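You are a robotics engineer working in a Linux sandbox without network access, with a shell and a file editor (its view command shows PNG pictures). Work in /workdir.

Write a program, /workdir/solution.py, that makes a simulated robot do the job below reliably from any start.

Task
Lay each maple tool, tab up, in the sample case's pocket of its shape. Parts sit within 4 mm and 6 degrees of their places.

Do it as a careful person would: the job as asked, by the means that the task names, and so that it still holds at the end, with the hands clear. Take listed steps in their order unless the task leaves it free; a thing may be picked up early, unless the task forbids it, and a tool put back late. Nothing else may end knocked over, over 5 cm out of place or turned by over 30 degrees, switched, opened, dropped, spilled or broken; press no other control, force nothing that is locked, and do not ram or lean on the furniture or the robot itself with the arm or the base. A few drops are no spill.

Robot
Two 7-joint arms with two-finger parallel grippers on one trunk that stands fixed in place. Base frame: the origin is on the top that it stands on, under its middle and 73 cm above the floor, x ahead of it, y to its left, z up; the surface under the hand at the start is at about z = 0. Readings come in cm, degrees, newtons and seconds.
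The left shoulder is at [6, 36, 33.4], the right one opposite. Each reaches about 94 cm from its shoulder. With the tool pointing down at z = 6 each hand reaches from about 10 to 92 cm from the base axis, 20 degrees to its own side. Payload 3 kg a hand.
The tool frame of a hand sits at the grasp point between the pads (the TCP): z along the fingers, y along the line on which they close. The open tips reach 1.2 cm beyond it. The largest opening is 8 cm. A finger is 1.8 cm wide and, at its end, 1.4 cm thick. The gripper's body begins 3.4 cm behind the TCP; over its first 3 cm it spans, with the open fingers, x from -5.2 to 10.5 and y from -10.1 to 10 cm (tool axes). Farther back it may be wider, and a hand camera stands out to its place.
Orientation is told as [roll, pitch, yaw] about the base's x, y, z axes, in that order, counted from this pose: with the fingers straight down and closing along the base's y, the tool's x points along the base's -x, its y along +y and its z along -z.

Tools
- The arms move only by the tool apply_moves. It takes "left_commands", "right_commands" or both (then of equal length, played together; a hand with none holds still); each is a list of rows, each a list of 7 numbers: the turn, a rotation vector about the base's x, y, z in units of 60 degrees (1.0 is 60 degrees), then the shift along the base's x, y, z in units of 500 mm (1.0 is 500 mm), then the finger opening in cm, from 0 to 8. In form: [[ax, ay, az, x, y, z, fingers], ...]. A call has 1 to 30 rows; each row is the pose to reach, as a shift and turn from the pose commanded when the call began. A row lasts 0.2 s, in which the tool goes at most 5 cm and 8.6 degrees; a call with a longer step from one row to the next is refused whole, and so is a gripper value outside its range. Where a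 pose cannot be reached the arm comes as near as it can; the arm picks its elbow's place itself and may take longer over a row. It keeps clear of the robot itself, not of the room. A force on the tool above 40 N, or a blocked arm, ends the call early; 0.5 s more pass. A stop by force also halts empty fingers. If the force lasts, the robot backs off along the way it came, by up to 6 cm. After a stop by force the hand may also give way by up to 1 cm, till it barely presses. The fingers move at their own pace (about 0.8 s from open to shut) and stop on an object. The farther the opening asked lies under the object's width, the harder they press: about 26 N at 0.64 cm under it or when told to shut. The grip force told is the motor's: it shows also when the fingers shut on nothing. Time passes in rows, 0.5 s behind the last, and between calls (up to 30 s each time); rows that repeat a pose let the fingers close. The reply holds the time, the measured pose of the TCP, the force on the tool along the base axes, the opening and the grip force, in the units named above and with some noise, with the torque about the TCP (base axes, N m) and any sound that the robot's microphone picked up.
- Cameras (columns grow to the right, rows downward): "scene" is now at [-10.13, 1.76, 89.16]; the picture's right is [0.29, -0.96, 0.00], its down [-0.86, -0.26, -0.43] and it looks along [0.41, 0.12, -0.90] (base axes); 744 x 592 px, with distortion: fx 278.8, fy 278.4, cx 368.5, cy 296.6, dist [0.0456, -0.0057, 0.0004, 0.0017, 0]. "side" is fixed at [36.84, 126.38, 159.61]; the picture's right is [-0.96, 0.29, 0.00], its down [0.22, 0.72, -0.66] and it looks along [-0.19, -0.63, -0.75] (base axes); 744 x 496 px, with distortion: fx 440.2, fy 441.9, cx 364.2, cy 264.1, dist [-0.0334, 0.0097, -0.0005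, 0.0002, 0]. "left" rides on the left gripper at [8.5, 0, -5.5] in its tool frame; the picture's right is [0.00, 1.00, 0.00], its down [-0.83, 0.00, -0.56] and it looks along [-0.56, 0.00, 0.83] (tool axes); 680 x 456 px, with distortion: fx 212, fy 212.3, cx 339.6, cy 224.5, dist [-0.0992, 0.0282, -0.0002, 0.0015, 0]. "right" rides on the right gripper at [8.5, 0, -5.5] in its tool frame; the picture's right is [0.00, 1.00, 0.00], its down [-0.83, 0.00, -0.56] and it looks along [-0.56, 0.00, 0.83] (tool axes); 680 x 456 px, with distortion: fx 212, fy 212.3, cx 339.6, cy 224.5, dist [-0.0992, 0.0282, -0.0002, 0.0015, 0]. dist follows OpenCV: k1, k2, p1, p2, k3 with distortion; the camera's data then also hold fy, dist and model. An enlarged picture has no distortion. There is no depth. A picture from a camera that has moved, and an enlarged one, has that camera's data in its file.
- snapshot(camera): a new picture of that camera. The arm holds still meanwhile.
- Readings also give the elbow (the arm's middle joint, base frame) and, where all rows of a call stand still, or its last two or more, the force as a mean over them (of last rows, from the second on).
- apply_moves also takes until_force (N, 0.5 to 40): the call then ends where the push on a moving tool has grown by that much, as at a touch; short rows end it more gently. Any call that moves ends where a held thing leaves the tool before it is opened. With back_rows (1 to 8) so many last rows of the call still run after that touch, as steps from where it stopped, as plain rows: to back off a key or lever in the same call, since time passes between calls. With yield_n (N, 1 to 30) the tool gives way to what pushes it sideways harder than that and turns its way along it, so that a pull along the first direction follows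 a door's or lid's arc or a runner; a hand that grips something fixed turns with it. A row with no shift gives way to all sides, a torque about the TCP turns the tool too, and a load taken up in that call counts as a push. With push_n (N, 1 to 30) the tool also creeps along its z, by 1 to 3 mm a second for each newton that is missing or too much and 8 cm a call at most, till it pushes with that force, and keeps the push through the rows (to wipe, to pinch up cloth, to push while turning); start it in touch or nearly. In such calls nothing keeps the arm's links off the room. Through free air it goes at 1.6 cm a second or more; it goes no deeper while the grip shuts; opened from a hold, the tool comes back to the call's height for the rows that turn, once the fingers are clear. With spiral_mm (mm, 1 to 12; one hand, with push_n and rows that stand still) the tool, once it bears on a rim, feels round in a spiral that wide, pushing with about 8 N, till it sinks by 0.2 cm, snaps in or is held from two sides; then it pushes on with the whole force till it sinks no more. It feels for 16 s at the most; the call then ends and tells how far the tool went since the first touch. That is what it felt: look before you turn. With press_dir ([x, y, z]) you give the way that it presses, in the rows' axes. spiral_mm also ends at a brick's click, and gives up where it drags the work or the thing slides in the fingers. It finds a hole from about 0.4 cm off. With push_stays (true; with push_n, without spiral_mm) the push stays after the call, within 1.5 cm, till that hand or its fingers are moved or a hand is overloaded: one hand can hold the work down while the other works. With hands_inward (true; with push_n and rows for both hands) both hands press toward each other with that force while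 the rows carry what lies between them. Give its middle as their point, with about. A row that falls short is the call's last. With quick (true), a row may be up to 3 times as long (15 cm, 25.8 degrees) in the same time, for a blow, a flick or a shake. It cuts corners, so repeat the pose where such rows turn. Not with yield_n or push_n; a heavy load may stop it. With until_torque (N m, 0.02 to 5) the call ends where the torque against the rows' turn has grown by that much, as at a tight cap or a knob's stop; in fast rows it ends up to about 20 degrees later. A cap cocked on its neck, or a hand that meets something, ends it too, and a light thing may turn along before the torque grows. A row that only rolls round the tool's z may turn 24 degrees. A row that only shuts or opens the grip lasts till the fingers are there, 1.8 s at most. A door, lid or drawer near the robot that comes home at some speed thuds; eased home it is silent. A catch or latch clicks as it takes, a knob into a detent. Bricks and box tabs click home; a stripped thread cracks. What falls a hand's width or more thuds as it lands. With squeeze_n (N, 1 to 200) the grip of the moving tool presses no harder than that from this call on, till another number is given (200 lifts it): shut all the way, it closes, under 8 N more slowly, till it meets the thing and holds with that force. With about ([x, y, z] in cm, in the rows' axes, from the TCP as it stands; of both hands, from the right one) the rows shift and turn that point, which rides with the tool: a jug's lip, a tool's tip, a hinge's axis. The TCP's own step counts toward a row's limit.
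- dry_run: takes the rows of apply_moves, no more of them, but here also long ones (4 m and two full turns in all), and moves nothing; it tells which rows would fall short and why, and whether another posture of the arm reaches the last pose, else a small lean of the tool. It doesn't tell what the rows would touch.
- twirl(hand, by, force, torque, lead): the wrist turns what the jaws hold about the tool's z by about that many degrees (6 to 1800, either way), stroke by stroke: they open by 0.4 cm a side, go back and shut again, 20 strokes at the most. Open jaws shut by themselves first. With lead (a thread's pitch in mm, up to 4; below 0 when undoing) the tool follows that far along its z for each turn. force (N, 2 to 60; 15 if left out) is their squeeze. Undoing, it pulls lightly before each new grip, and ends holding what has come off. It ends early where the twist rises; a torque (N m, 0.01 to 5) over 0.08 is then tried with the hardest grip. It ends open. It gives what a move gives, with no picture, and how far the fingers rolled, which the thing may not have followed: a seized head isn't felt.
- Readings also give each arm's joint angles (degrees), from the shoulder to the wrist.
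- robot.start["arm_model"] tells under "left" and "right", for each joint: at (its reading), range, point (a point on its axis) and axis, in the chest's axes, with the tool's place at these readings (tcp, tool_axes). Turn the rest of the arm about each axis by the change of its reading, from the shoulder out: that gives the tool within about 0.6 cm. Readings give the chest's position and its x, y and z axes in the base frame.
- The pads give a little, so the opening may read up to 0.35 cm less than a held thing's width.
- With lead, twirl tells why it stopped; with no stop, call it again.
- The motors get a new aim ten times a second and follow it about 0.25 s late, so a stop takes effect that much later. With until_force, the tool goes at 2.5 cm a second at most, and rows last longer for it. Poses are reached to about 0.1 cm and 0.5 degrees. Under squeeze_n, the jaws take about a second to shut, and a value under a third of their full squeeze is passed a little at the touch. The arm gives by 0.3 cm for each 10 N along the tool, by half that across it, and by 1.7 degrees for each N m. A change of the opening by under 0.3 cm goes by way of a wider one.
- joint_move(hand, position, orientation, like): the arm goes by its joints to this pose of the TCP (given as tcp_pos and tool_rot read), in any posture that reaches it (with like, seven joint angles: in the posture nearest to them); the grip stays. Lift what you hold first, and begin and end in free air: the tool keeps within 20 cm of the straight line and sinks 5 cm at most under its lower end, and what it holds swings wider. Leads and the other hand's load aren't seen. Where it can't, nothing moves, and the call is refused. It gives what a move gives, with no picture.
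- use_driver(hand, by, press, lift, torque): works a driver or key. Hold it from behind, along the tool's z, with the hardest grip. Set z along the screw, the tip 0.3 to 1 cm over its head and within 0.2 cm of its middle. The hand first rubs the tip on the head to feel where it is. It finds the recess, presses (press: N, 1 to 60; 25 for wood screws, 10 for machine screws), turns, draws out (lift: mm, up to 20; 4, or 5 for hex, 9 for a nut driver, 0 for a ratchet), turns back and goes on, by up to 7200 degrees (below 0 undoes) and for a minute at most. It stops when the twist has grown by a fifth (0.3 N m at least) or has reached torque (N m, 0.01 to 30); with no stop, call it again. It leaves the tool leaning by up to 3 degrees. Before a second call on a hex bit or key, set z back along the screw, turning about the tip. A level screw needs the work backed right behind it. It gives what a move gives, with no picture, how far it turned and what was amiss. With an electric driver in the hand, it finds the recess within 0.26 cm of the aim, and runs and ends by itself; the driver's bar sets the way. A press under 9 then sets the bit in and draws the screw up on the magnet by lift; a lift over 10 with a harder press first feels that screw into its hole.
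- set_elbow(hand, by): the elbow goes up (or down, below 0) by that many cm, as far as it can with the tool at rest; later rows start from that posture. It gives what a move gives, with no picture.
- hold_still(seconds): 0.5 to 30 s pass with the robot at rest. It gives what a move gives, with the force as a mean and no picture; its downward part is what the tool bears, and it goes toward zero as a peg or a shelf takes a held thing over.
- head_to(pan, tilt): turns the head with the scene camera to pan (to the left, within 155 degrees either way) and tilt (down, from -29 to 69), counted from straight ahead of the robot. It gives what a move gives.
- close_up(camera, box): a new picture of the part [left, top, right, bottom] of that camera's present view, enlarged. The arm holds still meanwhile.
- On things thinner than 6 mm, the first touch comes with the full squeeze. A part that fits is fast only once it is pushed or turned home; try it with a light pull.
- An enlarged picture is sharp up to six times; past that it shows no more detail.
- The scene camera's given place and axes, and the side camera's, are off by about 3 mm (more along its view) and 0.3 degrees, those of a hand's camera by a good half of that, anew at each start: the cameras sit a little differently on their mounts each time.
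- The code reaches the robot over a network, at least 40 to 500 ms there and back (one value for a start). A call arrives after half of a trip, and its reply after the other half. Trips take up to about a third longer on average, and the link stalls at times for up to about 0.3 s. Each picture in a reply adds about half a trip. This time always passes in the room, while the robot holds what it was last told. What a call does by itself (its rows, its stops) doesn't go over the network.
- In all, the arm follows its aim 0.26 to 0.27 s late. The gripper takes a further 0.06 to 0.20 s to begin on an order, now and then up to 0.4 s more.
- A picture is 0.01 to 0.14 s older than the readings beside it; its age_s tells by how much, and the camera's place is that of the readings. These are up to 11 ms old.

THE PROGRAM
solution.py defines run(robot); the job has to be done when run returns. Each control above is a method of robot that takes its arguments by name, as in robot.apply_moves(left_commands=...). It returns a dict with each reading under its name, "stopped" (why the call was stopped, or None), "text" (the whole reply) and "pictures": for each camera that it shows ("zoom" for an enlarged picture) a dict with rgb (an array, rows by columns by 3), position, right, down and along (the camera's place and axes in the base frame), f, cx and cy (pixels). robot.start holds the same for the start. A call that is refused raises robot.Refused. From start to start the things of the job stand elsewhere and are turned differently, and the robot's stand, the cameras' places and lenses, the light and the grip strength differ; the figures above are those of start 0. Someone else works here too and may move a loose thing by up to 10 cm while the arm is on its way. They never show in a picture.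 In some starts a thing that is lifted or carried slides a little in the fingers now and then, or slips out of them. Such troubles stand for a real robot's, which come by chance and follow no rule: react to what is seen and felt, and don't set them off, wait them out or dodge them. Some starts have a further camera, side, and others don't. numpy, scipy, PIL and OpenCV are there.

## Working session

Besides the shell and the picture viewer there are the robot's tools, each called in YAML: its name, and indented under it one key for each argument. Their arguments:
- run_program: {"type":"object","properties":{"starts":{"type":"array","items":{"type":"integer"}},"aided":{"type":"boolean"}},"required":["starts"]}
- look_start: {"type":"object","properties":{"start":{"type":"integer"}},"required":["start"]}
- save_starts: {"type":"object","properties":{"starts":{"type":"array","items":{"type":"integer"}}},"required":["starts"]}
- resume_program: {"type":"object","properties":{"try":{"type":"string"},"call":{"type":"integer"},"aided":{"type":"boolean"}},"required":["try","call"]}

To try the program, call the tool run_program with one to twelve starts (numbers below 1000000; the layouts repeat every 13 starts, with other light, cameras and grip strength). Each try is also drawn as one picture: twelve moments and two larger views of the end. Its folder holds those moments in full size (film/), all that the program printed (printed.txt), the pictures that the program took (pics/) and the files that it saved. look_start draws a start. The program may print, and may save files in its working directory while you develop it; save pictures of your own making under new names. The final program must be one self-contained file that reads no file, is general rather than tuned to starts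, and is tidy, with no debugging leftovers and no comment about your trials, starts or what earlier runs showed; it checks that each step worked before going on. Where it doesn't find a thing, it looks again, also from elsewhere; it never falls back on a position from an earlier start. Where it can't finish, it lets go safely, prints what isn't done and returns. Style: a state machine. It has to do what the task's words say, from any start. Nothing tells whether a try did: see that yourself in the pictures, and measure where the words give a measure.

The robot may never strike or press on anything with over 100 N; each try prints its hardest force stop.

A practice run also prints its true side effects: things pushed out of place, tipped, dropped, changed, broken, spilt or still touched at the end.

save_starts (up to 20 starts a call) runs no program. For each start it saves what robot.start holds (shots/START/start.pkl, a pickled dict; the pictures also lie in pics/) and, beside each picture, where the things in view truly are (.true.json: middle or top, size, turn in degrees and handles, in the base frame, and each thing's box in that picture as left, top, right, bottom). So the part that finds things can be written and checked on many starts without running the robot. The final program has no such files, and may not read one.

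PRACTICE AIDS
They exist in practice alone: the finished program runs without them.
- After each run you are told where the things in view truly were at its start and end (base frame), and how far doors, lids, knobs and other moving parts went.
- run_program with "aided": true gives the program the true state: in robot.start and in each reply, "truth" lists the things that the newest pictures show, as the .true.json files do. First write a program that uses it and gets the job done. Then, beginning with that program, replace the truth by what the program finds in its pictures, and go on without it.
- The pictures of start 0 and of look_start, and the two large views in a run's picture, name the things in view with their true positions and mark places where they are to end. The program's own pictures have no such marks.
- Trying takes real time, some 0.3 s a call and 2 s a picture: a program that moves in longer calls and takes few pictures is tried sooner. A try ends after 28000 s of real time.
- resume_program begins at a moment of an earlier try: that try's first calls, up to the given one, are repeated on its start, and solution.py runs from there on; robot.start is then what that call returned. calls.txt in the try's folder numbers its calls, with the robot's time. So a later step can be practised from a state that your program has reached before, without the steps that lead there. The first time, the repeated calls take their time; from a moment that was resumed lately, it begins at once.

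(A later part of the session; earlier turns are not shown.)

```bash
cd /workdir; cat src/50_plan.py
```

```text
# ---------------------------------------------------------------- planning grasps and carries

STANDOFF = 4.0
CARRY_HEIGHT = POCKET_FLOOR + TAB_TOP + 1.3
PICK_PLAY, RELEASE_PLAY = 1.8, 0.9


@dataclass(eq=False)
class Grasp:
    """How a tool is taken, in its own frame. The hand comes from `standoff` to `entry` with its jaws at `opening`;
    once they have shut to `width`, it is at `pose`. That differs from `entry` if they draw the tool into line."""
    pose: np.ndarray
    width: float
    cost: float
    entry: np.ndarray
    standoff: np.ndarray
    opening: float


def tab_sites(shape, slides=(0,)):
    """Places to grip the tab, across or from end to end: x, y, the hand's turn, the width, the height underneath."""
    (x, y, _), (length, thickness, _) = shape.tab, shape.tab_size
    return ([(x + slide * (length / 2 - 0.6), y, spin, thickness, BODY_HEIGHT) for slide in slides for spin in (0, 180)]
            + [(x, y, spin, length, BODY_HEIGHT) for spin in (90, 270)])


def body_sites(shape):
    """Places to grip the body, given like those of the tab."""
    sites = []
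    for spin in (0, 90, 180, 270):
        axes = turn(z=spin)[:2, :2]
        along, across = (along_outline(shape.outline, 0.1)[0] @ axes).T
        for middle in np.linspace(along.min() + 0.6, along.max() - 0.6, round(np.ptp(along) / 0.6)):
            strip = across[np.abs(along - middle) < 0.9]
            if np.ptp(strip) < 5.5:
                sites.append((*axes @ [middle, (strip.min() + strip.max()) / 2], spin, np.ptp(strip), 0))
    return sites


def hand_poses(sites, lean, slack, skew=0, offset=0, roll=0):
    """Poses of a hand that leans about its closing line, with its tips `slack` higher than they could be."""
    x, y, spin, _, floor = np.transpose(sites)
    angle = np.radians(lean)
    height = floor + 0.25 + slack + 1.25 * np.cos(angle) + 0.85 * np.abs(np.sin(angle))
    return (shift(x, y, height) @ turn(z=spin + skew) @ FINGERS_DOWN @ shift(-(0.45 + slack) * np.sin(angle), offset)
            @ turn(x=roll) @ turn(y=lean))


def plain_grasps(shape):
    """Grasps of the tab that leave the tool as it lies."""
    options = []
    for site, lean, slack in itertools.product(tab_sites(shape), (0, 10, -10, 20, -20, 30, -30, 40, 50), (0, 0.7)):
        pose, width = hand_poses(site, lean, slack), site[3]
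        cost = abs(lean) / 12 + 2.5 * slack + 3 * (width > TAB_THICKNESS)
        options.append(Grasp(pose, width, cost, pose, raised(pose, STANDOFF), width + PICK_PLAY))
    return options


def raised(poses, height):
    return shift(z=height) @ poses


def hover_height(target):
    """How far over its place a tool is brought before it is lowered."""
    return CARRY_HEIGHT - target[2, 3] if target[2, 3] > 1 else STANDOFF


def strain(joints):
    """How awkward postures are."""
    spare = np.minimum(joints - JOINT_LOW, JOINT_HIGH - joints)
    return np.maximum(20 - spare, 0).sum(-1) / 12 + np.abs(joints[..., 2]) / 60 + np.abs(joints[..., 4]) / 120


def can_lower(space, joints, poses, height, hand):
    """Which postures, with the hand at this height over the poses, can take it straight down there."""
    trails, good = space.arm.follow(joints, [raised(poses, height * share) for share in (0.6, 0.25, 0)])
    if good.any():
        good[good] = space.clearance(trails[good][:, [0, 1, 3]].reshape(-1, 7), hand).reshape(-1, 3).min(1) > 0
    return good


def reach_options(spaces, options, pose, height, play):
    """For each hand and grasp of a tool at this pose: postures over it from which the hand can go down."""
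    found = {}
    for (hand, space), width in itertools.product(spaces.items(), {grasp.width for grasp in options}):
        spheres, alike = hand_spheres(width + play), [grasp for grasp in options if grasp.width == width]
        poses = pose @ np.array([grasp.pose for grasp in alike])
        free = np.minimum(space.hand_clearance(poses, spheres), space.hand_clearance(raised(poses, height), spheres))
        free = np.flatnonzero(free > 0)
        joints, owners = space.arm.postures(raised(poses[free], height))
        good = can_lower(space, joints, poses[free[owners]], height, spheres)
        for index in np.argsort(strain(joints)):
            if good[index]:
                known = found.setdefault((hand, alike[free[owners[index]]]), [])
                if all(np.abs(joints[index] - posture).max() > 20 for posture in known):
                    known.append(joints[index])
    return found


def level_paths(start, end, rng, count=120, steps=36):
    """Hand paths, the cheapest first, along which the load turns about the vertical only, apart from any tilt
    that it has to lose. Each rises to the carrying height and passes one further point."""
    spin = Rotation.from_matrix(end[:3, :3] @ start[:3, :3].T)
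    yaw = (np.degrees(2 * np.arctan2(*spin.as_quat()[2:])) + 180) % 360 - 180
    tilt = (Rotation.from_rotvec(-yaw * UP, degrees=True) * spin).as_rotvec()
    first, last = start[:3, 3], end[:3, 3]
    paths, costs = [], []
    for index in range(count):
        wide = 0.0 if index < 2 else rng.uniform(0.2, 1)
        level = max(first[2], last[2]) + wide * rng.choice([0, 0, 8, 30]) * rng.random()
        sweep = yaw - 360 * np.sign(yaw) * (index % 2)
        lifted = np.r_[first[:2] + wide * rng.normal(size=2) * rng.choice([0, 10]), level]
        middle = np.r_[(first[:2] + last[:2]) / 2 + wide * rng.normal(size=2) * 16, level]
        keys = np.c_[[first, lifted, middle, np.r_[last[:2], level], last],
                     [0, 0, 0.5 + wide * rng.uniform(-0.5, 0.5), 1, 1]]
        legs = np.linalg.norm(np.diff(keys, axis=0) * [1, 1, 1, sweep / 3], axis=1) + 1e-6
        marks = np.linspace(0, legs.sum(), steps + 1)[1:]
        samples = np.transpose([np.interp(marks, np.r_[0, legs.cumsum()], column) for column in keys.T])
        turned = Rotation.from_rotvec(samples[:, 3:] * sweep * UP, degrees=True) * Rotation.from_rotvec(
            samples[:, 3:] * tilt)
        poses = np.tile(np.eye(4), (steps, 1, 1))
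        poses[:, :3, :3], poses[:, :3, 3] = turned.as_matrix() @ start[:3, :3], samples[:, :3]
        paths.append(poses)
        costs.append(legs.sum() + 2 * level)
    return np.array(paths)[np.argsort(costs)]


def level_carry(space, joints, put, height, loaded, hand, rng):
    """A free, level path from this posture to a pose over `put` from which the hand can be lowered, or None."""
    start, end = space.arm.tcp(joints), raised(put, height)
    paths = level_paths(start, end, rng)
    away = np.linalg.norm(paths[:, :, None, :3, 3] - [start[:3, 3], end[:3, 3]], axis=-1).min(-1)
    needed = np.clip(0.15 * (away - 2), 0, 0.8)
    for chunk in np.array_split(np.arange(len(paths)), [6, 50]):
        trails, good = space.arm.follow(np.tile(joints, (len(chunk), 1)), paths[chunk].swapaxes(0, 1))
        good[good] = can_lower(space, trails[good, -1], put, height, hand)
        for index, trail in zip(chunk[good], trails[good]):
            if all((space.clearance(trail[1:][part], loaded) > needed[index][part]).all()
                   for part in (np.s_[2::6], np.s_[:])):
                return paths[index]
    return None


class TightSpot:
    """Breeds a grasp for a tool that lies where the hand barely fits.

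    The genes are the site, the lean, the skew, the sideways offset, the roll, the slack and the way of approach."""

    LOW, HIGH = np.array([0, -40, -35, -1, -1, 0, -0.3]), np.array([1, 75, 35, 1, 1, 1, 1])
    ROOM_ENOUGH = 0.9

    def __init__(self, space, shape, pose, rng):
        self.space, self.pose, self.rng, self.shape = space, pose, rng, shape
        tab, body = tab_sites(shape, (-1, -0.5, 0, 0.5, 1)), body_sites(shape)
        self.sites = np.array(tab * (len(body) // len(tab) + 1) + body)
        self.surface = np.insert(shape.edge_points[::4], 3, -0.15, 1)

    def grasps(self, genes):
        """One Grasp whose fields are stacks, with a row for each row of genes."""
        choice, lean, skew, offset, roll, slack, way = genes.T
        sites = self.sites[(choice * 0.9999 * len(self.sites)).astype(int)]
        width, on_tab = sites[:, 3], sites[:, 4] > 0
        span = (width + 1.8 * np.abs(np.sin(np.radians(skew)))) / np.cos(np.radians(skew)) + 1.3
        offset = offset * np.maximum(8 - span, 0) / 2
        opening, slack = np.minimum(span + 2 * np.abs(offset), 8), slack * np.where(on_tab, 0.9, 0.65)
        roll = roll * np.degrees(np.arcsin(slack / (opening / 2 + 1)))
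        entry = hand_poses(sites, lean, slack, skew, offset, roll)
        standoff = entry @ turn(y=-way * lean) @ shift(z=-STANDOFF) @ turn(y=way * lean)
        cost = (np.abs(lean) / 12 + np.abs(skew) / 6 + np.abs(offset) + np.abs(roll) / 3 + 2.5 * slack
                + 3 * (width > TAB_THICKNESS) + 10 * (span > 8))
        return Grasp(hand_poses(sites, lean, slack), width, cost, entry, standoff, opening)

    def hand_room(self, grasps):
        """Clearance of the hand from the tool and its surroundings, and of the tool once it is drawn into line."""
        hand, radii = hand_spheres(grasps.opening), radii_of(hand_spheres(0))
        halfway = (grasps.entry * 3 + grasps.standoff) / 4
        own = np.minimum(*(least_gaps(place(poses, hand[..., :3]), radii, self.surface)
                           for poses in (grasps.entry, halfway)))
        drawn = place(self.pose @ grasps.entry @ inverse(grasps.pose), self.shape.spheres[:, :3])
        drawn[..., 2] = np.maximum(drawn[..., 2], self.pose[2, 3] + 1.5)
        room = self.space.room_clearance(drawn, np.full(drawn.shape[1], 0.1))
        hand[:, -2 * len(FINGER_SPHERES):, 2] -= 0.4
        return np.min([4 * (own - 0.15), room, *(self.space.hand_clearance(self.pose @ poses, hand)
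                                                 for poses in (grasps.entry, grasps.standoff))], 0)

    def judge(self, genes, joints):
        """Postures near the given ones at the grasps' standoffs, their clearance on the way in, and their merit."""
        grasps, arm = self.grasps(genes), self.space.arm
        joints, met = arm.solve(joints, self.pose @ grasps.standoff, 12, spare=4.0)
        trails, good = arm.follow(joints, [self.pose @ grasps.entry])
        hand = hand_spheres(grasps.opening)
        hand[:, -2 * len(FINGER_SPHERES):, 2] -= 0.4
        room = np.min([self.hand_room(grasps), *(self.space.clearance(trails[:, end], hand) for end in (0, 1))], 0)
        room = np.where(met & good, room, -50)
        return joints, room, np.minimum(room, self.ROOM_ENOUGH) - 0.04 * (grasps.cost + strain(joints))

    def breed(self, generations=30):
        """The best grasp found and the posture at its standoff, or None."""
        rng, arm, span = self.rng, self.space.arm, self.HIGH - self.LOW
        genes = rng.uniform(self.LOW, self.HIGH, (6000, len(span)))
        room = np.concatenate([self.hand_room(self.grasps(part)) for part in np.array_split(genes, 12)])
        genes = genes[np.argsort(-np.minimum(room, 0) - 0.5 * rng.random(len(room)))[:250]]
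        goals = self.pose @ self.grasps(genes).standoff
        joints, owners = arm.postures(goals, rng)
        if not len(joints):
            return None
        genes = genes[owners]
        for generation in range(generations):
            joints, room, merit = self.judge(genes, joints)
            order = np.argsort(-merit)
            kin = np.unique(np.c_[genes[order, 0], np.round(joints[order] / 40)], axis=0, return_index=True)[1]
            best = order[np.sort(kin)[:40 - generation]]
            parents = np.repeat(best, 240 // len(best))
            vigour = rng.random((len(parents), 1)) * (np.diff(parents, prepend=-1) == 0)[:, None]
            change = rng.normal(size=genes[parents].shape) * np.r_[0, 0.1 * span[1:]]
            result = genes[best[0]], joints[best[0]], room[best[0]]
            genes = np.clip(genes[parents] + vigour * change, self.LOW, self.HIGH)
            joints = joints[parents] + vigour * rng.normal(size=(len(parents), 7)) * 10
        genes, posture, room = result
        fields = vars(self.grasps(genes[None])).values()
        return (Grasp(*(values[0] for values in fields)), posture, room) if room > 0 else None


@dataclass
class Transfer:
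    """How a tool gets to a target. `posture` has the hand at the grasp's standoff, each of `ends` has it over the
    target, and `path` is a level way between them if there is one."""
    hand: str
    shape: Shape
    grasp: Grasp
    posture: np.ndarray
    target: np.ndarray
    ends: list
    path: np.ndarray = None

    @property
    def to_pocket(self):
        return self.target[2, 3] > 1

    @property
    def load(self):
        return np.vstack([hand_spheres(self.grasp.width), placed_spheres(inverse(self.grasp.pose), self.shape.spheres)])

    def find_path(self, space, joints, rng):
        """Look for a level way from this posture. Tells whether there is one."""
        self.path = level_carry(space, joints, self.target @ self.grasp.pose, hover_height(self.target), self.load,
                                hand_spheres(self.grasp.width + RELEASE_PLAY), rng)
        return self.path is not None


class Planner:
    """Finds out how one tool gets into its pocket, unlike the transfers that have `failed`."""

    def __init__(self, scene, shape, failed, rng):
        self.scene, self.shape, self.failed, self.rng = scene, shape, failed, rng
        self.spaces = {hand: Space(hand, scene.boxes(without=shape)) for hand in HANDS}
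        self.plain = plain_grasps(shape)
        self.seats = [(seat, self.puts(self.plain, seat)) for seat in scene.seats(shape)]

    def picks(self, grasps, pose):
        return reach_options(self.spaces, grasps, pose, STANDOFF, PICK_PLAY)

    def puts(self, grasps, target):
        return reach_options(self.spaces, grasps, target, hover_height(target), RELEASE_PLAY)

    def failures_like(self, option):
        return sum(np.exp(-(apart(option.grasp.pose, failed.grasp.pose)[1] / 25) ** 2) for failed in self.failed
                   if (failed.hand, failed.to_pocket) == (option.hand, option.to_pocket))

    def cost(self, option):
        return option.grasp.cost + strain(option.posture) + strain(option.ends[0]) + 4 * self.failures_like(option)

    def transfer(self, picks, targets, level, patience=8):
        """The cheapest transfer that has a hand and a grasp in common at both ends, and a way between them."""
        options = [Transfer(hand, self.shape, grasp, posture, target, puts[hand, grasp])
                   for target, puts in targets for (hand, grasp), postures in picks.items() if (hand, grasp) in puts
                   for posture in postures[:2]]
        options = sorted((option for option in options if self.failures_like(option) < 1.5), key=self.cost)
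        for option in options[:patience if level else 2]:
            space = self.spaces[option.hand]
            if (option.find_path(space, option.posture, self.rng) if level
                    else space.route(option.posture, option.ends[0], option.load, self.rng)):
                return option
        return None

    def open_spots(self, near, count=24):
        """Poses on the table, drawn at random, at which the tool would lie well clear of everything."""
        scene, rng = self.scene, self.rng
        spots = place(scene.case, rng.uniform([*TABLE_LOW + 12, 0], [TABLE_HIGH[0] - 12, 12, 0], (400, 3)))
        room = np.min([box.distance(spots + UP) for box in scene.boxes(without=self.shape)], 0) - self.shape.radius
        reach = np.min([np.linalg.norm(spots - arm.base[:3, 3], axis=1) for arm in ARMS.values()], 0)
        merit = np.minimum(room, 5) - np.maximum(26 - reach, 0) - np.maximum(18 - np.linalg.norm(spots, axis=1), 0)
        merit -= np.linalg.norm(spots - near[:3, 3], axis=1) / 25
        order = np.argsort(-merit + rng.uniform(0, 3, len(spots)))
        return [shift(*spots[index, :2]) @ turn(z=rng.uniform(0, 360)) for index in order[room[order] > 1.5][:count]]

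    def to_table(self, picks, spots, level):
        """A transfer to one of the spots, from which the tool can go on to its pocket."""
        grasps = list({grasp: None for _, grasp in picks})
        onward = list({grasp: None for _, puts in self.seats for _, grasp in puts})
        for spot in spots:
            first = self.transfer(picks, [(spot, self.puts(grasps, spot))], level, patience=3)
            if first and self.transfer(self.picks(onward, spot), self.seats, True, patience=3):
                return first
        return None

    def way_from(self, picks, pose):
        """A transfer with one of these picks: level if that can be, and to the pocket rather than to the table."""
        grasps = list({grasp: None for _, grasp in picks})
        seats = [(seat, self.puts(grasps, seat)) for seat, _ in self.seats]
        for level in (True, False):
            found = self.transfer(picks, seats, level) or self.to_table(picks, self.open_spots(pose), level)
            if found:
                return found
        return None

    def plan(self):
        """The next transfer of the tool, or None."""
        pose = self.scene.tools[self.shape]
        picks = self.picks(self.plain, pose)
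        found = picks and self.way_from(picks, pose)
        if not found:
            bred = {hand: TightSpot(space, self.shape, pose, self.rng).breed() for hand, space in self.spaces.items()}
            picks = {(hand, result[0]): [result[1]] for hand, result in bred.items() if result}
            found = picks and self.way_from(picks, pose)
        return found or None

    def way_back(self, transfer, joints):
        """A transfer that takes the tool from the hand, in this posture, to the table; or None."""
        picks, here = {(transfer.hand, transfer.grasp): [joints]}, ARMS[transfer.hand].tcp(joints)
        return self.to_table(picks, self.open_spots(here), True) or self.to_table(picks, self.open_spots(here), False)
```

```bash
cd /workdir; cat src/60_job.py; cat dev/spy.py dev/devrun.py
```

```text
# ---------------------------------------------------------------- the job

TOUCH, BUMP = 3.0, 6.0
MOST_ATTEMPTS, MOST_LOOKS, MOST_SETBACKS = 10, 30, 50


class Job:
    """A state machine: each state is a method that gives the next one."""

    def __init__(self, link):
        self.robot, self.scene = Robot(link), Scene()
        self.observer = Observer(self.robot, self.scene)
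        self.calibrated = False
        self.transfer = None
        self.held = None  # the tool's pose in the hand
        self.failed = {shape: [] for shape in SHAPES}
        self.attempts = {shape: 0 for shape in SHAPES}
        self.setbacks = self.looks = self.inspections = 0

    def run(self):
        state = self.clear_view
        while state is not None:
            try:
                state = state()
            except Setback as setback:
                print(f"{state.__name__}: {setback}")
                self.setbacks += 1
                state = self.recover if self.setbacks < MOST_SETBACKS + 5 else self.report

    # ---- helpers

    def travel(self, hand, joints, carried=None):
        """Take an arm to a posture, with the other one out of its way and well over whatever lies about."""
        robot = self.robot
        if joints is not PARKED:
            self.park(other(hand))
        carried = hand_spheres(robot.jaws[hand]) if carried is None else carried
        centres, radii = ARMS[hand].spheres([robot.joints(hand), joints], carried)
        lowest = (centres[..., 2] - radii)[:, -len(carried):].min()
        robot.travel(hand, joints, self.scene.boxes() + self.scene.litter(lowest - 0.5), carried)

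    def park(self, *hands):
        for hand in hands:
            if apart(self.robot.tcp(hand), ARMS[hand].tcp(PARKED))[0] > 3:
                self.travel(hand, PARKED)

    def visit(self, hands, points, distances, slants, earlier=(), weights=None):
        """Take one of the hands to where its camera sees these points. Gives that hand, or None."""
        weights = np.ones(len(points)) if weights is None else weights
        for _ in range(3):
            found = weights.any() and self.observer.viewpoint(hands, points, weights, distances, slants, earlier)
            if found:
                self.travel(*found)
                return found[0]
        return None

    def lose(self, shape, point):
        self.scene.lose(shape, point)
        self.looks = 0

    def planner(self, shape):
        return Planner(self.scene, shape, self.failed[shape], self.robot.rng)

    def gripping(self):
        return self.held is not None and self.robot.width(self.transfer.hand) > 0.35

    def measure_held(self, on_the_ground=False):
        """Look how the tool sits in the fingers: drawn into line by them, or slid between them."""
        robot, hand, shape = self.robot, self.transfer.hand, self.transfer.shape
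        tcp = robot.tcp(hand)
        view = self.observer.tool_close_up(hand, shape, tcp @ self.held)
        match = fit_shape([view], shape, tcp @ self.held)
        if not on_the_ground:
            slid = fit_shape([view], shape, tcp @ self.held, SLID, tcp, WIDE_REACHES)
            match = slid if slid.agreement > match.agreement + 0.1 else match
        if match.good(seen=0.1, agreement=0.6):
            self.held = inverse(tcp) @ match.pose
        elif self.transfer.to_pocket and not on_the_ground:
            raise Setback(f"the {shape.name} does not sit in the fingers as it should")

    def lower(self, goal):
        """Lower the held tool to a pose, or until it touches. Gives the height of its underside."""
        hand = self.transfer.hand
        self.robot.glide(hand, [raised(goal, -0.4) @ inverse(self.held)], stride=0.2, until_force=TOUCH)
        if not self.gripping():
            raise Setback(f"the {self.transfer.shape.name} has left the fingers")
        return (self.robot.tcp(hand) @ self.held)[2, 3]

    # ---- states: getting to know the table

    def clear_view(self):
        """Take both hands up and aside, over anything that may stand on the table."""
        robot = self.robot
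        unknown = [Box(np.eye(4), *span) for span in (
            ([25, -80, 0], [90, 80, 33]), ([70, -300, 0], [90, 300, 200]), ([-20, -90, 0], [80, 90, 8]))]
        for hand in HANDS:
            x, _, z = robot.tcp(hand)[:3, 3]
            lifted = raised(robot.tcp(hand), max(38 - z, 0))
            robot.glide(hand, [lifted, nudged(lifted, [min(48 - x, 0), 0, 0])])
        for hand in sorted(HANDS, key=lambda hand: ARMS[hand].mirror * robot.tcp(hand)[1, 3]):
            robot.travel(hand, PARKED, unknown, hand_spheres(robot.jaws[hand]))
        return self.find_case

    def find_case(self):
        self.calibrated = False
        for pan, tilt in ((0, 62), (25, 55), (-25, 55), (0, 45)):
            self.robot.call("head_to", pan=pan, tilt=tilt)
            view = self.robot.snapshot("scene", [])
            if self.observer.locate_case(view):
                self.observer.locate_leaflet(view)
                return self.calibrate
        print("The sample case was not found.")
        return self.report

    def calibrate(self):
        """Look at the pockets from several sides, to learn where exactly the case and the hands' cameras are."""
        robot, scene, views = self.robot, self.scene, {hand: [] for hand in HANDS}
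        points = place(scene.case, POCKET_RIMS[::25, :3]) + 0.1 * UP
        for hand in HANDS:
            while len(views[hand]) < 4 and self.visit([hand], points, (13, 24), (0, 40), views[hand]):
                views[hand].append(robot.snapshot(hand, scene.furniture()))
            if not views[hand]:
                raise Setback(f"the {hand} hand cannot look into the case")
        on_table, spread = shift(z=-scene.case[2, 3]) @ scene.case, ROUGH * [1, 1, 0.1, 1, 1, 1]
        fits = [fit_rim(views[hand], POCKET_RIMS, on_table, spread, 2 * MOUNT_SPREAD, WIDE_REACHES) for hand in HANDS]
        if min(agreement for _, _, agreement in fits) < CASE_AGREEMENT:
            raise Setback("the hands' cameras do not see the case where the head's camera does")
        scene.put_case(between(fits[0][0], fits[1][0], 2)[0])
        for hand in HANDS:
            robot.mounts[hand] = fit_rim(views[hand], POCKET_RIMS, scene.case, FIXED, 2 * MOUNT_SPREAD, WIDE_REACHES)[1]
        self.park(*HANDS)
        close = self.observer.case_close_up(robot.snapshot("scene", []), scene.case)
        robot.mounts["scene"] = fit_rim([close], POCKET_RIMS, scene.case, FIXED, 4 * MOUNT_SPREAD, WIDE_REACHES)[1]
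        self.calibrated = True
        return self.survey

    def survey(self):
        """Look over the table from the head."""
        scene = self.scene
        self.park(*HANDS)
        view = self.robot.snapshot("scene", [])
        case, _, agreement = fit_rim([self.observer.case_close_up(view, scene.case)], POCKET_RIMS, scene.case)
        if agreement < CASE_AGREEMENT or apart(case, scene.case)[0] > 0.3:
            raise Setback("the case has moved")
        self.observer.locate_leaflet(view)
        self.observer.look("scene")
        return self.choose

    def search(self):
        """Look with a hand where a missing tool may be."""
        scene = self.scene
        spots = scene.spots()
        weights = scene.curiosity * np.all([box.distance(spots) > 0.2 for box in scene.boxes()], 0)
        hand = self.visit(HANDS, spots[weights > 0], (18, 38), (0, 50), weights=weights[weights > 0])
        if hand is None:
            scene.curiosity[:] = 1
            return self.survey
        self.observer.look(hand)
        return self.choose

    def examine(self):
        """Look from several sides at wood that could not be made out."""
        observer, point, views = self.observer, self.scene.puzzles.pop(), []
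        points = block(point + 2 * UP, (3, 3, 1))
        for _ in range(4):
            hand = self.visit(HANDS, points, (14, 28), (10, 55), views)
            if hand is None:
                break
            views.append(observer.spot_close_up(hand, self.robot.lens(hand), point))
            patch = observer.patch_near(views[-1], point)
            if patch is None or observer.identify(views, patch):
                break
        return self.choose

    # ---- states: moving a tool

    def choose(self):
        """Find what is missing, then take the next tool for which there is a way."""
        scene, self.transfer = self.scene, None
        if self.setbacks >= MOST_SETBACKS:
            return self.retire
        if scene.missing and self.looks < MOST_LOOKS:
            self.looks += 1
            return self.examine if scene.puzzles else self.search
        for shape in SHAPES:
            if shape in scene.tools and shape not in scene.seated and self.attempts[shape] < MOST_ATTEMPTS:
                self.transfer = self.planner(shape).plan()
                if self.transfer:
                    self.attempts[shape] += 1
                    return self.approach
        return self.inspect

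    def approach(self):
        """Bring the open hand over the tool, and look where exactly the tool is."""
        scene, transfer = self.scene, self.transfer
        hand, shape, expected = transfer.hand, transfer.shape, scene.tools[transfer.shape]
        self.robot.set_jaws(hand, transfer.grasp.opening)
        self.travel(hand, transfer.posture)
        match = fit_shape([self.observer.tool_close_up(hand, shape, expected)], shape, expected)
        distance, angle = apart(match.pose, expected)
        if not match.good(seen=0.2, agreement=0.65) or distance > 1.2:
            print(f"The {shape.name} is not where it was.")
            self.lose(shape, expected[:3, 3])
            self.observer.look(hand)
            return self.choose
        scene.note(shape, match.pose)
        return self.grasp if distance < 0.6 and angle < 6 else self.choose

    def grasp(self):
        robot, scene, transfer = self.robot, self.scene, self.transfer
        hand, shape, grasp = transfer.hand, transfer.shape, transfer.grasp
        standoff, entry = scene.tools[shape] @ [grasp.standoff, grasp.entry]
        onward = [] if transfer.path is None else [*transfer.path[1::2], transfer.target @ grasp.pose]
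        robot.rehearse(hand, [standoff, entry, standoff, *onward])
        robot.move(hand, between(standoff, entry, 5)[1:2])
        bumped = robot.glide(hand, [entry], stride=0.5, until_force=BUMP) or apart(robot.tcp(hand), entry)[0] > 0.4
        if not bumped:
            robot.set_jaws(hand, 0)
        if bumped or abs(robot.width(hand) - grasp.width) > 0.35 + 0.1 * grasp.width:
            robot.set_jaws(hand, grasp.opening)
            robot.move(hand, [standoff], stride=1.2)
            self.lose(shape, entry[:3, 3])
            raise Setback(f"the fingers did not get hold of the {shape.name}")
        self.held = inverse(robot.tcp(hand)) @ entry @ inverse(grasp.pose)
        del scene.tools[shape]
        self.measure_held(on_the_ground=True)
        robot.move(hand, [standoff], stride=1.2)
        return self.carry

    def carry(self):
        """Take the tool over its target: level if that can be, else by the joints."""
        robot, transfer = self.robot, self.transfer
        hand, space = transfer.hand, robot.space(transfer.hand, self.scene.boxes())
        for _ in range(12):
            joints, path = robot.joints(hand), transfer.path
            if path is None or space.room_along(joints, path, transfer.load).min() < -0.4:
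                if not any(transfer.find_path(space, joints, robot.rng) for _ in range(3)):
                    break
            robot.move(hand, transfer.path[:18])
            transfer.path = transfer.path[18:]
            if not len(transfer.path):
                return self.seat if transfer.to_pocket else self.set_down
        self.travel(hand, transfer.ends[0], transfer.load)
        return self.seat if transfer.to_pocket else self.set_down

    def seat(self):
        """Lower the tool into its pocket; where it meets the foam instead, line it up anew."""
        robot, hand, seat = self.robot, self.transfer.hand, self.transfer.target
        self.measure_held()
        robot.move(hand, [raised(seat, POCKET_DEPTH + 0.7) @ inverse(self.held)], stride=0.7, until_force=BUMP)
        for offset in ((0, 0), (0, 0), (0, 0), (0.15, 0), (-0.15, 0), (0, 0.15), (0, -0.15)):
            self.measure_held()
            goal = seat @ shift(*offset)
            robot.settle(hand, raised(goal, POCKET_DEPTH + 0.4) @ inverse(self.held), self.held[:3, 3])
            height = self.lower(goal)
            if height < POCKET_FLOOR + 0.4:
                return self.release
            if height > FOAM_TOP:
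                self.held = inverse(robot.tcp(hand)) @ shift(z=FOAM_TOP - height) @ robot.tcp(hand) @ self.held
            robot.move(hand, [raised(goal, POCKET_DEPTH + 0.5) @ inverse(self.held)])
        raise Setback(f"the {self.transfer.shape.name} does not go into its pocket")

    def set_down(self):
        self.lower(self.transfer.target)
        return self.release

    def release(self):
        """Let go, rise, and look how the tool lies."""
        robot, scene, transfer = self.robot, self.scene, self.transfer
        hand, shape, target, self.held = transfer.hand, transfer.shape, transfer.target, None
        robot.set_jaws(hand, transfer.grasp.width + RELEASE_PLAY)
        scene.tools[shape] = target
        robot.move(hand, [raised(robot.tcp(hand), hover_height(target))], stride=1.2)
        view = self.observer.tool_close_up(hand, shape, target)
        if transfer.to_pocket:
            if self.observer.confirm_seated([view], shape):
                print(f"The {shape.name} is in its pocket.")
                return self.choose
        else:
            match = fit_shape([view], shape, target)
            if match.good(seen=0.2):
                scene.note(shape, match.pose)
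                return self.choose
        self.lose(shape, target[:3, 3])
        scene.puzzles.append(target[:3, 3])
        return self.choose

    # ---- states: after a setback

    def recover(self):
        if self.transfer is None:
            return self.clear_view if self.setbacks < MOST_SETBACKS else self.retire
        self.failed[self.transfer.shape].append(self.transfer)
        return self.take_back if self.gripping() and self.transfer.to_pocket else self.let_go

    def take_back(self):
        """Return the tool to the table, to take it anew from there."""
        transfer = self.transfer = replace(self.transfer, target=np.eye(4))
        robot, hand = self.robot, transfer.hand
        pose = robot.tcp(hand) @ self.held
        if self.scene.over_case(pose[:3, 3]):
            robot.move(hand, [raised(robot.tcp(hand), max(CARRY_HEIGHT - pose[2, 3], 0))], stride=1.2)
        back = self.planner(transfer.shape).way_back(transfer, robot.joints(hand))
        self.transfer = back or transfer
        return self.carry if back else self.let_go

    def let_go(self):
        """Put down what the hand may still hold right where it is, free the hand and look round."""
        robot, hand, shape = self.robot, self.transfer.hand, self.transfer.shape
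        if self.gripping():
            pose = robot.tcp(hand) @ self.held
            robot.glide(hand, [raised(robot.tcp(hand), -pose[2, 3] - 0.4)], stride=0.4, until_force=TOUCH)
        if robot.jaws[hand] == 0:
            robot.set_jaws(hand, self.transfer.grasp.width + PICK_PLAY)
            self.lose(shape, robot.tcp(hand)[:3, 3])
        self.transfer = self.held = None
        rise = [robot.tcp(hand), raised(robot.tcp(hand), STANDOFF)]
        room = robot.space(hand, self.scene.boxes()).room_along(robot.joints(hand), rise, hand_spheres(robot.jaws[hand]))
        if room[1] > min(room[0], 0):
            robot.glide(hand, rise[1:], stride=1.2, until_force=BUMP)
        self.observer.look(hand)
        return self.survey

    # ---- states: ending

    def inspect(self):
        """See that every tool still lies in its pocket, and go back for any that does not."""
        scene, observer = self.scene, self.observer
        self.park(*HANDS)
        self.inspections += 1
        self.failed = {shape: [] for shape in SHAPES}
        view = observer.case_close_up(self.robot.snapshot("scene", []), scene.case)
        for shape in [shape for shape in SHAPES if shape in scene.seated]:
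            if not observer.confirm_seated([view], shape):
                scene.puzzles.append(scene.tools[shape][:3, 3])
                self.lose(shape, scene.puzzles[-1])
        done = len(scene.seated) == len(SHAPES)
        return self.report if done or self.inspections > 3 else self.choose

    def retire(self):
        self.park(*HANDS)
        return self.report

    def report(self):
        left = [shape.name for shape in SHAPES if shape not in self.scene.seated]
        print(f"Not in the case: {', '.join(left)}." if left else "All tools are in their pockets.")


def run(robot):
    Job(robot).run()
import pickle,numpy as np,time
class Spy:
    """dev wrapper: logs calls, keeps pictures and truth"""
    def __init__(s,link):
        s._l=link;s.Refused=link.Refused;s.start=link.start;s.f=open('log.txt','w');s.T={};s.n=0;s.pics=[];s.limit=900;s._u(link.start)
    def _u(s,r):
        for t in r.get('truth',[]): s.T[t['name']]=t
    def note(s,*a): print('   #',*a,file=s.f,flush=True)
    def __getattr__(s,name):
        fn=getattr(s._l,name)
        def call(**k):
            h=k.get('hand') or k.get('camera') or ('left' if 'left_commands' in k else 'right')
            a={}
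            for x,v in k.items():
                if x.endswith('commands'): a['rows']=len(v);a['last']=(np.array(v[-1])*[60,60,60,50,50,50,1]).round(2).tolist()
                elif x not in('hand','camera'): a[x]=np.round(v,1).tolist()
            try: r=fn(**k)
            except s.Refused as e:
                print('REFUSED',name,h,a,e,file=s.f,flush=True);raise
            if name=='dry_run': print('dry',h,a,r['text'][:300].replace('\n','|'),file=s.f,flush=True);return r
            s.n+=1;s._u(r)
            if s.n>s.limit: raise RuntimeError('dev call limit')
            o=[r.get(h+x) for x in('_tcp_pos','_tool_rot','_joint angles','_gripper_width','_force')] if h in('left','right') else []
            extra=[l for l in r['text'].split('\n') if l and not l.startswith(('left_','right_','t:','chest','head pan'))] if name not in('snapshot','close_up') else ''
            print(s.n,r.get('t'),name,h,a,'->',*o,r.get('stopped') or '',extra or '',file=s.f,flush=True)
            return r
        return call
"""dev wrapper round the real job: logs truth beside the estimates and keeps the views"""
import pickle,time,traceback,lib
from lib import *
from spy import Spy
np.set_printoptions(precision=2,suppress=True,linewidth=170)
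def tpose(t): return shift(*t['centre'][:2],t['foot_top_z'][0] if t.get('tilt',0)<2 else t['centre'][2]-1.75)@turn(z=t['yaw'])
def err(a,b): d,r=difference(b,a);return np.r_[d,r]
def go(link,keep=True,setup=None):
    link=Spy(link);J=Job(link);R=J.robot;T=link.T;out=[]
    orig=R.view
    def view(camera,picture,boxes):
        v=orig(camera,picture,boxes);v.idx=len(out);v.call=link.n
        pic={k:x for k,x in picture.items() if k!='rgb'};pic['jpg']=cv2.imencode('.png',picture['rgb'])[1] if keep else None
        out.append(dict(tag=J.tag,call=link.n,hand=camera,pic=pic,carrier=v.carrier,mount=v.mount,spheres=v.spheres,truth=dict(T),
            held=J.held,shape=J.transfer and J.transfer.shape.name,case=J.scene.case,leaflet=J.scene.leaflet,tools={s.name:p for s,p in J.scene.tools.items()},fits=[]))
        return v
    R.view=view
    fs=lib.fit_shape
    def fit(views,shape,pose,spread=LYING,*a,**k):
        m=fs(views,shape,pose,spread,*a,**k);t=T.get('maple '+shape.name)
        out[views[-1].idx]['fits'].append((shape.name,pose,m.pose,m.agreement,m.seen))
        if J.tag not in('survey','search','look','examine') or m.good(.45):
            link.note('fit',shape.name,'view',views[-1].idx,'SLID' if spread is SLID else 'FREE' if spread is FREE else '',f'ag {m.agreement:.2f} seen {m.seen:.2f} moved',err(m.pose,pose),*(('err',err(m.pose,tpose(t)),'tilt',t.get('tilt')) if t else ()))
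        return m
    lib.fit_shape=fit
    fr=lib.fit_rim
    def rim(views,r,pose,*a,**k):
        p,m,g=fr(views,r,pose,*a,**k);link.note('rim',len(r),p[:3,3],round(heading(p),2),'mount',err(m,views[0].mount),round(g,2));return p,m,g
    lib.fit_rim=rim
    mv=R.move
    def move(hand,poses,*a,**k):
        q=ARMS[hand].follow(R.joints(hand),poses)[0][0,-1] if len(poses)>5 else None
        mv(hand,poses,*a,**k)
        if q is not None: link.note('drift',(R.joints(hand)-q).round(1),'elbow',np.linalg.norm(np.diff(ARMS[hand].frames([q,R.joints(hand)])[:,4,:3,3],axis=0)).round(1))
    R.move=move
    def wrap(obj,name):
        f=getattr(obj,name)
        def g(*a,**k):
            old=J.tag;J.tag=name;t0=time.process_time();tr=J.transfer
            if name!='look': link.note('STATE',name,tr.shape.name if tr else '')
            try: r=f(*a,**k)
            except Setback as e: link.note('SETBACK',name,e);raise
            finally:
                if name=='look': J.tag=old
            if J.transfer is not tr and J.transfer:
                tr=J.transfer;link.note('PLAN',tr.shape.name,tr.hand,'w',round(tr.grasp.width,1),'gcost',round(tr.grasp.cost,1),'slant',round(180-slant(tr.grasp.pose)),'to',tr.target[:3,3],tr.posture.round(),'level' if tr.path is not None else 'JOINTS','cpu',round(time.process_time()-t0,1))
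            if name=='look': link.note('missing',[s.name for s in J.scene.missing],'puzzles',[p.round(1) for p in J.scene.puzzles])
            return r
        g.__name__=name;setattr(obj,name,g)
    J.tag=''
    for n in STATES:
        if hasattr(J,n): wrap(J,n)
    wrap(J.observer,'look')
    if setup: setup(J,link)
    try: J.run()
    except Exception: traceback.print_exc(file=link.f);link.f.flush();print(traceback.format_exc())
    link.note('cpu',time.process_time())
    pickle.dump(out,open('out.pkl','wb'))
STATES='clear_view find_case calibrate survey search choose approach grasp carry seat set_down release recover inspect retire report examine take_back let_go right drag'.split()
```

```bash
cd /workdir/dev; cat t6.py; echo ------; cat t7.py; echo ------; cat ov.py; echo -----; cat slides.py; ls -la /tmp/D.pkl; ls ../runs | tail -30; du -sh ../runs; df -h /workdir | tail -1
```

```text
"""evaluate fit variants on logged held/approach views"""
from ov import *
import lib,glob,os
def collect():
    D=[]
    for run in ('012_start2','013_start0','013_start4'):
        for i,o in enumerate(load(run)):
            if o['tag'] in('grasp','seat','approach') and o['fits']:
                name,p0,p1,a,s=o['fits'][0];t=o['truth'].get('maple '+name)
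                if t and t.get('tilt',0)<=1 and a>0.6 and (not D or (D[-1][0],D[-1][2],D[-1][3])!=(run,o['tag'],name)):
                    D.append((run,i,o['tag'],name,{k:o[k] for k in('pic','carrier','mount','spheres')},p0,tpose(t)))
    return D
if not os.path.exists('/tmp/D.pkl'): pickle.dump(collect(),open('/tmp/D.pkl','wb'))
D=pickle.load(open('/tmp/D.pkl','rb'))
def evaluate(fit,label,show=0.15):
    E={}
    for run,i,tag,name,o,p0,T in D:
        m=fit([mkview(o)],S[name],p0)
        e=(inverse(T)@m.pose);a=(heading(e)+90)%180-90
        E.setdefault(tag,[]).append(np.r_[e[:2,3],a,m.agreement])
        if np.abs(e[:2,3]).max()>show: print('  ',run,i,tag,name,e[:3,3],round(a,1),round(m.agreement,2))
    for tag,v in E.items():
        v=np.array(v);print(label,tag,len(v),'rms',np.sqrt((v[:,:3]**2).mean(0)).round(3).tolist(),'max',np.abs(v[:,:3]).max(0),'ag',v[:,3].mean().round(3),v[:,3].min().round(2))
if __name__=='__main__': evaluate(lib.fit_shape,'cur')
------
from t6 import *
import t6
# emulate right height
t6.D[:]=[(r,i,tag,n,o,shift(*p0[:2,3],T[2,3])@turn(z=heading(p0)) if tag=='grasp' else p0,T) for r,i,tag,n,o,p0,T in D if tag!='seat']
def make(bleed_prior):
  def fit_shape(views, shape, pose, spread=LYING, axes=np.eye(4), reaches=(0.7, 0.4, 0.25, 0.15)):
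    pivot = axes.copy()
    pivot[:3, 3] = place(pose, shape.tab)
    start, values = inverse(pivot) @ pose, np.zeros(7)
    for reach in reaches:
        jacobians, offsets, count, hits, total = [], [], 0, 0, 0
        for view in views:
            points, normals, seen = silhouette(view, shape, pose)
            points, normals, total = points[seen], normals[seen], total + len(seen)
            scale = view.scale(pivot[:3, 3])
            pixels = view.project(place(pose, points))
            offset, strength = find_edges(view.wood, pixels, normals, reach * scale)
            offset, found = offset - WOOD_BLEED - values[6]*scale, strength > 0.3
            agreeing = found & (np.abs(offset) < 1 + 0.08 * scale)
            telling = agreeing | ~view.shows_other_wood(pixels + 0.15 * scale * normals)
            count, hits, found = count + telling.sum(), hits + agreeing.sum(), found & (telling | (reach > 0.5))
            moved = [view.project(place(pivot @ twist(values[:6] + 0.01 * e) @ start, points)) for e in np.eye(6)]
            jacobians.append(np.insert(((moved - pixels) * normals).sum(-1).T[found] / 0.01 / scale,6,1,1))
            offsets.append(offset[found] / scale)
        values += robust_step(np.vstack(jacobians), np.concatenate(offsets), reach / 3, np.r_[spread / 4,bleed_prior], values)
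        pose = pivot @ twist(values[:6]) @ start
    B.append(values[6])
    return Match(shape, pose, hits / max(count, 1), count / max(total, 1), count * EDGE_SPACING / len(views))
  return fit_shape
for bp in (1e-4,0.01,0.03):
    B=[];evaluate(make(bp),bp);print(np.percentile(B,[0,10,50,90,100]).round(3).tolist())
------
"""overlay: python ov.py RUN idx..."""
import sys,pickle
from lib import *
from cam import sheet
S={s.name:s for s in SHAPES}
np.set_printoptions(precision=2,suppress=True,linewidth=170)
def load(run): return pickle.load(open(f'/workdir/runs/{run}/out.pkl','rb'))
def pic(o):
    p=dict(o['pic']);p['rgb']=cv2.imdecode(p['jpg'],1);return p
def mkview(o,boxes=()): return View(pic(o),o['carrier'],o['mount'],boxes,o['spheres'])
def tpose(t): return shift(*t['centre'][:2],t['foot_top_z'][0] if t.get('tilt',0)<2 else t['centre'][2]-1.75)@turn(z=t['yaw'])
def draw(im,v,sh,pose,col=(0,255,0),alle=False):
    pts,n,seen=silhouette(v,sh,pose)
    if alle:
        for p in v.project(place(pose,sh.edge_points)): cv2.circle(im,tuple(np.round(p*8).astype(int)),5,(0,120,255),-1,cv2.LINE_AA,3)
    for p,s in zip(v.project(place(pose,pts)),seen): cv2.circle(im,tuple(np.round(p*8).astype(int)),9,col if s else (255,0,0),-1,cv2.LINE_AA,3)
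    return im
def bright(im): return np.clip(255*(im/255.)**0.7,0,255).astype(np.uint8)
if __name__=='__main__':
    O=load(sys.argv[1]);ims=[]
    for i in map(int,sys.argv[2:]):
        o=O[i];v=mkview(o);im=bright(pic(o)['rgb']).copy()
        for name,p0,p1,a,s in o['fits'][-1:]: draw(im,v,S[name],p1,alle=True)
        cv2.putText(im,f"{i} {o['tag']}",(5,20),0,.7,(255,255,0),2);ims.append(im)
    sheet(ims)
-----
"""in-hand motion between grasp and seat, from truth"""
from ov import *
import glob
for d in sorted(sum([glob.glob(f'/workdir/runs/{p}*') for p in sys.argv[1:]],[])):
    run=d.split('/')[-1];O=load(run);g=None;n=0;last=None
    for i,o in enumerate(O):
        if o['tag'] in('grasp','seat') and o['shape']:
            t=o['truth']['maple '+o['shape']];c=place(inverse(o['carrier']),t['centre']);yaw=(t['yaw']-heading(o['carrier'])+180)%360-180
            if o['tag']=='grasp': g=c,yaw;n+=1;last=c;continue
            if np.linalg.norm(c-last)>0.22:
                print(run,i,o['shape'],'hand-frame shift',c-g[0],'world',o['carrier'][:3,:3]@(c-g[0]),'yaw',round(yaw-g[1]),'tilt',t['tilt'],'hand slant',round(180-slant(o['carrier'])));last=c
    print(run,'grasps',n)
-rw-r--r-- 1 agent agent 37909475 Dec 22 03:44 /tmp/D.pkl
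002_start9
003_start9
004_start7
005_start7
006_start4
007_start4
008_start9
009_start9
010_start9
011_start0
011_start1
011_start2
011_start3
011_start5
011_start6
012_start0
012_start2
013_start0
013_start4
014_start14
014_start16
014_start18
014_start20
014_start21
014_start23
2.5G	../runs
/dev/vda        252G  4.1G   78G   5% /
```

```bash
cd /workdir/dev; export OMP_NUM_THREADS=1 OPENBLAS_NUM_THREADS=1; grep -n "ring spanner" ../runs/014_start16/log.txt | grep fit | cut -c1-220 | head -30; grep -n "angle key" ../runs/014_start20/log.txt | grep fit | cut -c1-220 | head -20
```

```text
75:   # fit ring spanner view 22  ag 1.00 seen 0.69 moved [ 0.22 -0.14 -0.    0.    0.   -2.63] err [ 0.06 -0.03 -0.    0.    0.   -0.63] tilt 0
290:   # fit ring spanner view 57  ag 0.85 seen 1.00 moved [-0.09  0.04 -0.   -0.    0.    0.61] err [-0.03  0.01 -0.   -0.    0.   -0.02] tilt 0
297:   # fit ring spanner view 58  ag 0.90 seen 0.76 moved [-0.02  0.03  0.   -0.   -0.    0.02] err [-0.05  0.04  0.   -0.    0.   -0.  ] tilt 0
306:   # fit ring spanner view 59  ag 0.96 seen 0.76 moved [-0.02  0.02  0.    0.   -0.   -0.36] err [ 0.03  0.02  0.03 -0.2  -0.1  -0.08] tilt 0
307:   # fit ring spanner view 59 SLID ag 0.97 seen 0.75 moved [-0.02  0.06  0.07  0.89  0.11 -0.29] err [ 0.04  0.05  0.1   0.69  0.01 -0.02] tilt 0
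310:   # fit ring spanner view 60  ag 0.91 seen 0.77 moved [ 0.01  0.02  0.    0.   -0.    0.23] err [ 0.05  0.04 -0.01 -0.3  -0.1   0.25] tilt 0
311:   # fit ring spanner view 60 SLID ag 0.97 seen 0.77 moved [0.01 0.09 0.17 1.38 0.04 0.08] err [ 0.05  0.11  0.16  1.08 -0.06  0.1 ] tilt 0
319:   # fit ring spanner view 61  ag 0.69 seen 0.53 moved [ 0.04 -0.1   0.    0.    0.    0.01] err [ 0.04 -0.08  0.02  0.   -0.   -0.02] tilt 0
329:   # fit ring spanner view 64 FREE ag 0.76 seen 0.55 moved [ 0.32 -0.01 -0.94  0.25 -0.86 -0.47] err [ 0.05 -0.07  0.21  0.25 -0.86 -0.47] tilt 0
344:   # fit ring spanner view 65  ag 0.92 seen 0.74 moved [-0.11 -0.13 -0.   -0.    0.    0.57] err [-0.06 -0.21  0.21  0.26 -0.86  0.11] tilt 0
351:   # fit ring spanner view 66  ag 0.75 seen 0.53 moved [ 0.01  0.08 -0.   -0.   -0.    0.28] err [-0.05 -0.12  0.21  0.26 -0.86  0.39] tilt 0
360:   # fit ring spanner view 67  ag 0.83 seen 0.65 moved [-0.  -0.  -0.  -0.   0.   0.2] err [-0.   -0.11  0.25 -0.35 -0.36  0.09] tilt 1
361:   # fit ring spanner view 67 SLID ag 1.00 seen 0.66 moved [ 0.    0.03 -0.17 -0.99 -0.03  0.1 ] err [ 0.   -0.08  0.08 -1.33 -0.39 -0.01] tilt 1
364:   # fit ring spanner view 68  ag 0.98 seen 0.63 moved [-0.01  0.    0.   -0.   -0.    0.07] err [-0.05 -0.03  0.18  0.17  0.21  0.06] tilt 1
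365:   # fit ring spanner view 68 SLID ag 0.98 seen 0.64 moved [-0.   -0.04  0.07 -0.54  0.05 -0.01] err [-0.04 -0.08  0.24 -0.38  0.26 -0.01] tilt 1
374:   # fit ring spanner view 69  ag 0.90 seen 0.53 moved [-0.03  0.11 -0.   -0.    0.   -0.05] err [-0.03  0.03  0.02  0.   -0.   -0.08] tilt 0
780:   # fit ring spanner view 120  ag 0.89 seen 0.53 moved [ 0.05  0.05  0.   -0.    0.   -0.15] err [ 0.05 -0.03  0.02  0.   -0.   -0.17] tilt 0
806:   # fit ring spanner view 123  ag 0.91 seen 0.54 moved [ 0.06  0.05  0.   -0.    0.   -0.17] err [ 0.05 -0.03  0.02  0.   -0.   -0.2 ] tilt 0
79:   # fit angle key view 25  ag 0.99 seen 1.00 moved [ 0.02  0.13  0.    0.    0.   -0.7 ] err [-0.02  0.1   0.    0.    0.   -0.2 ] tilt 0
789:   # fit angle key view 130  ag 0.90 seen 1.00 moved [-0.04  0.04  0.    0.    0.    0.73] err [-0.06  0.15  0.    0.    0.    0.53] tilt 0
796:   # fit angle key view 131  ag 0.94 seen 0.73 moved [-0.11  0.08  0.    0.    0.    0.27] err [-0.07  0.03  0.    0.    0.    0.79] tilt 0
806:   # fit angle key view 132  ag 1.00 seen 0.78 moved [ 0.    0.01  0.    0.   -0.   -0.25] err [ 0.06 -0.05 -0.03  0.1   0.23  0.03] tilt 0
807:   # fit angle key view 132 SLID ag 0.96 seen 0.76 moved [ 0.01  0.09  0.31  5.2  -0.17 -0.25] err [0.07 0.03 0.29 5.3  0.05 0.05] tilt 0
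810:   # fit angle key view 133  ag 0.81 seen 0.72 moved [-0.01 -0.01  0.   -0.   -0.    0.43] err [ 0.08  0.01 -0.04  0.1  -0.23  0.38] tilt 0
811:   # fit angle key view 133 SLID ag 0.95 seen 0.70 moved [ 0.01  0.19  0.65  8.54 -0.37  0.18] err [ 0.1   0.21  0.6   8.64 -0.59  0.11] tilt 0
816:   # fit angle key view 134  ag 0.98 seen 0.74 moved [ 0.   -0.07  0.   -0.   -0.   -0.06] err [ 0.08 -0.02  0.52 -0.05  0.05  0.35] tilt 9
817:   # fit angle key view 134 SLID ag 0.97 seen 0.76 moved [-0.   -0.04  0.05 -0.6  -0.02 -0.18] err [ 0.07 -0.    0.57 -0.65  0.02  0.23] tilt 9
824:   # fit angle key view 135  ag 0.97 seen 0.76 moved [ 0.   -0.01  0.   -0.   -0.    0.07] err [ 0.09 -0.01  0.5   0.15 -0.04  0.27] tilt 9
825:   # fit angle key view 135 SLID ag 0.96 seen 0.70 moved [-0.01  0.03  0.09  0.09 -0.07 -0.1 ] err [ 0.08  0.03  0.59  0.23 -0.11  0.1 ] tilt 9
829:   # fit angle key view 136  ag 0.96 seen 0.71 moved [-0.01  0.01  0.   -0.    0.   -0.06] err [ 0.06 -0.07  0.54 -0.34  0.4   0.67] tilt 9
830:   # fit angle key view 136 SLID ag 0.95 seen 0.76 moved [-0.01  0.04  0.06 -0.35 -0.01 -0.21] err [ 0.05 -0.04  0.59 -0.69  0.39  0.52] tilt 9
838:   # fit angle key view 137  ag 0.98 seen 0.76 moved [ 0.01 -0.02  0.   -0.   -0.   -0.06] err [ 0.07 -0.04  0.51 -0.35 -0.03  0.55] tilt 9
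839:   # fit angle key view 137 SLID ag 0.96 seen 0.76 moved [-0.    0.03  0.09 -0.3  -0.01 -0.13] err [ 0.06  0.    0.6  -0.65 -0.04  0.49] tilt 9
844:   # fit angle key view 138  ag 0.97 seen 0.76 moved [-0.   -0.    0.   -0.   -0.    0.05] err [ 0.1  -0.05  0.51 -0.35 -0.04  0.1 ] tilt 9
845:   # fit angle key view 138 SLID ag 0.96 seen 0.70 moved [-0.01  0.05  0.1  -0.4  -0.06 -0.02] err [ 0.09  0.01  0.6  -0.76 -0.1   0.03] tilt 9
851:   # fit angle key view 139  ag 0.98 seen 0.78 moved [ 0.   -0.03  0.   -0.   -0.   -0.02] err [ 0.1  -0.1   0.39 -0.35 -0.03  0.59] tilt 9
852:   # fit angle key view 139 SLID ag 0.96 seen 0.76 moved [-0.01  0.04  0.13 -0.25 -0.04 -0.12] err [ 0.1  -0.04  0.51 -0.61 -0.07  0.48] tilt 9
872:   # fit angle key view 140  ag 0.98 seen 0.93 moved [ 0.13 -0.07  0.   -0.    0.   -1.26] err [-0.03 -0.05  0.   -0.    0.    0.38] tilt 0
```

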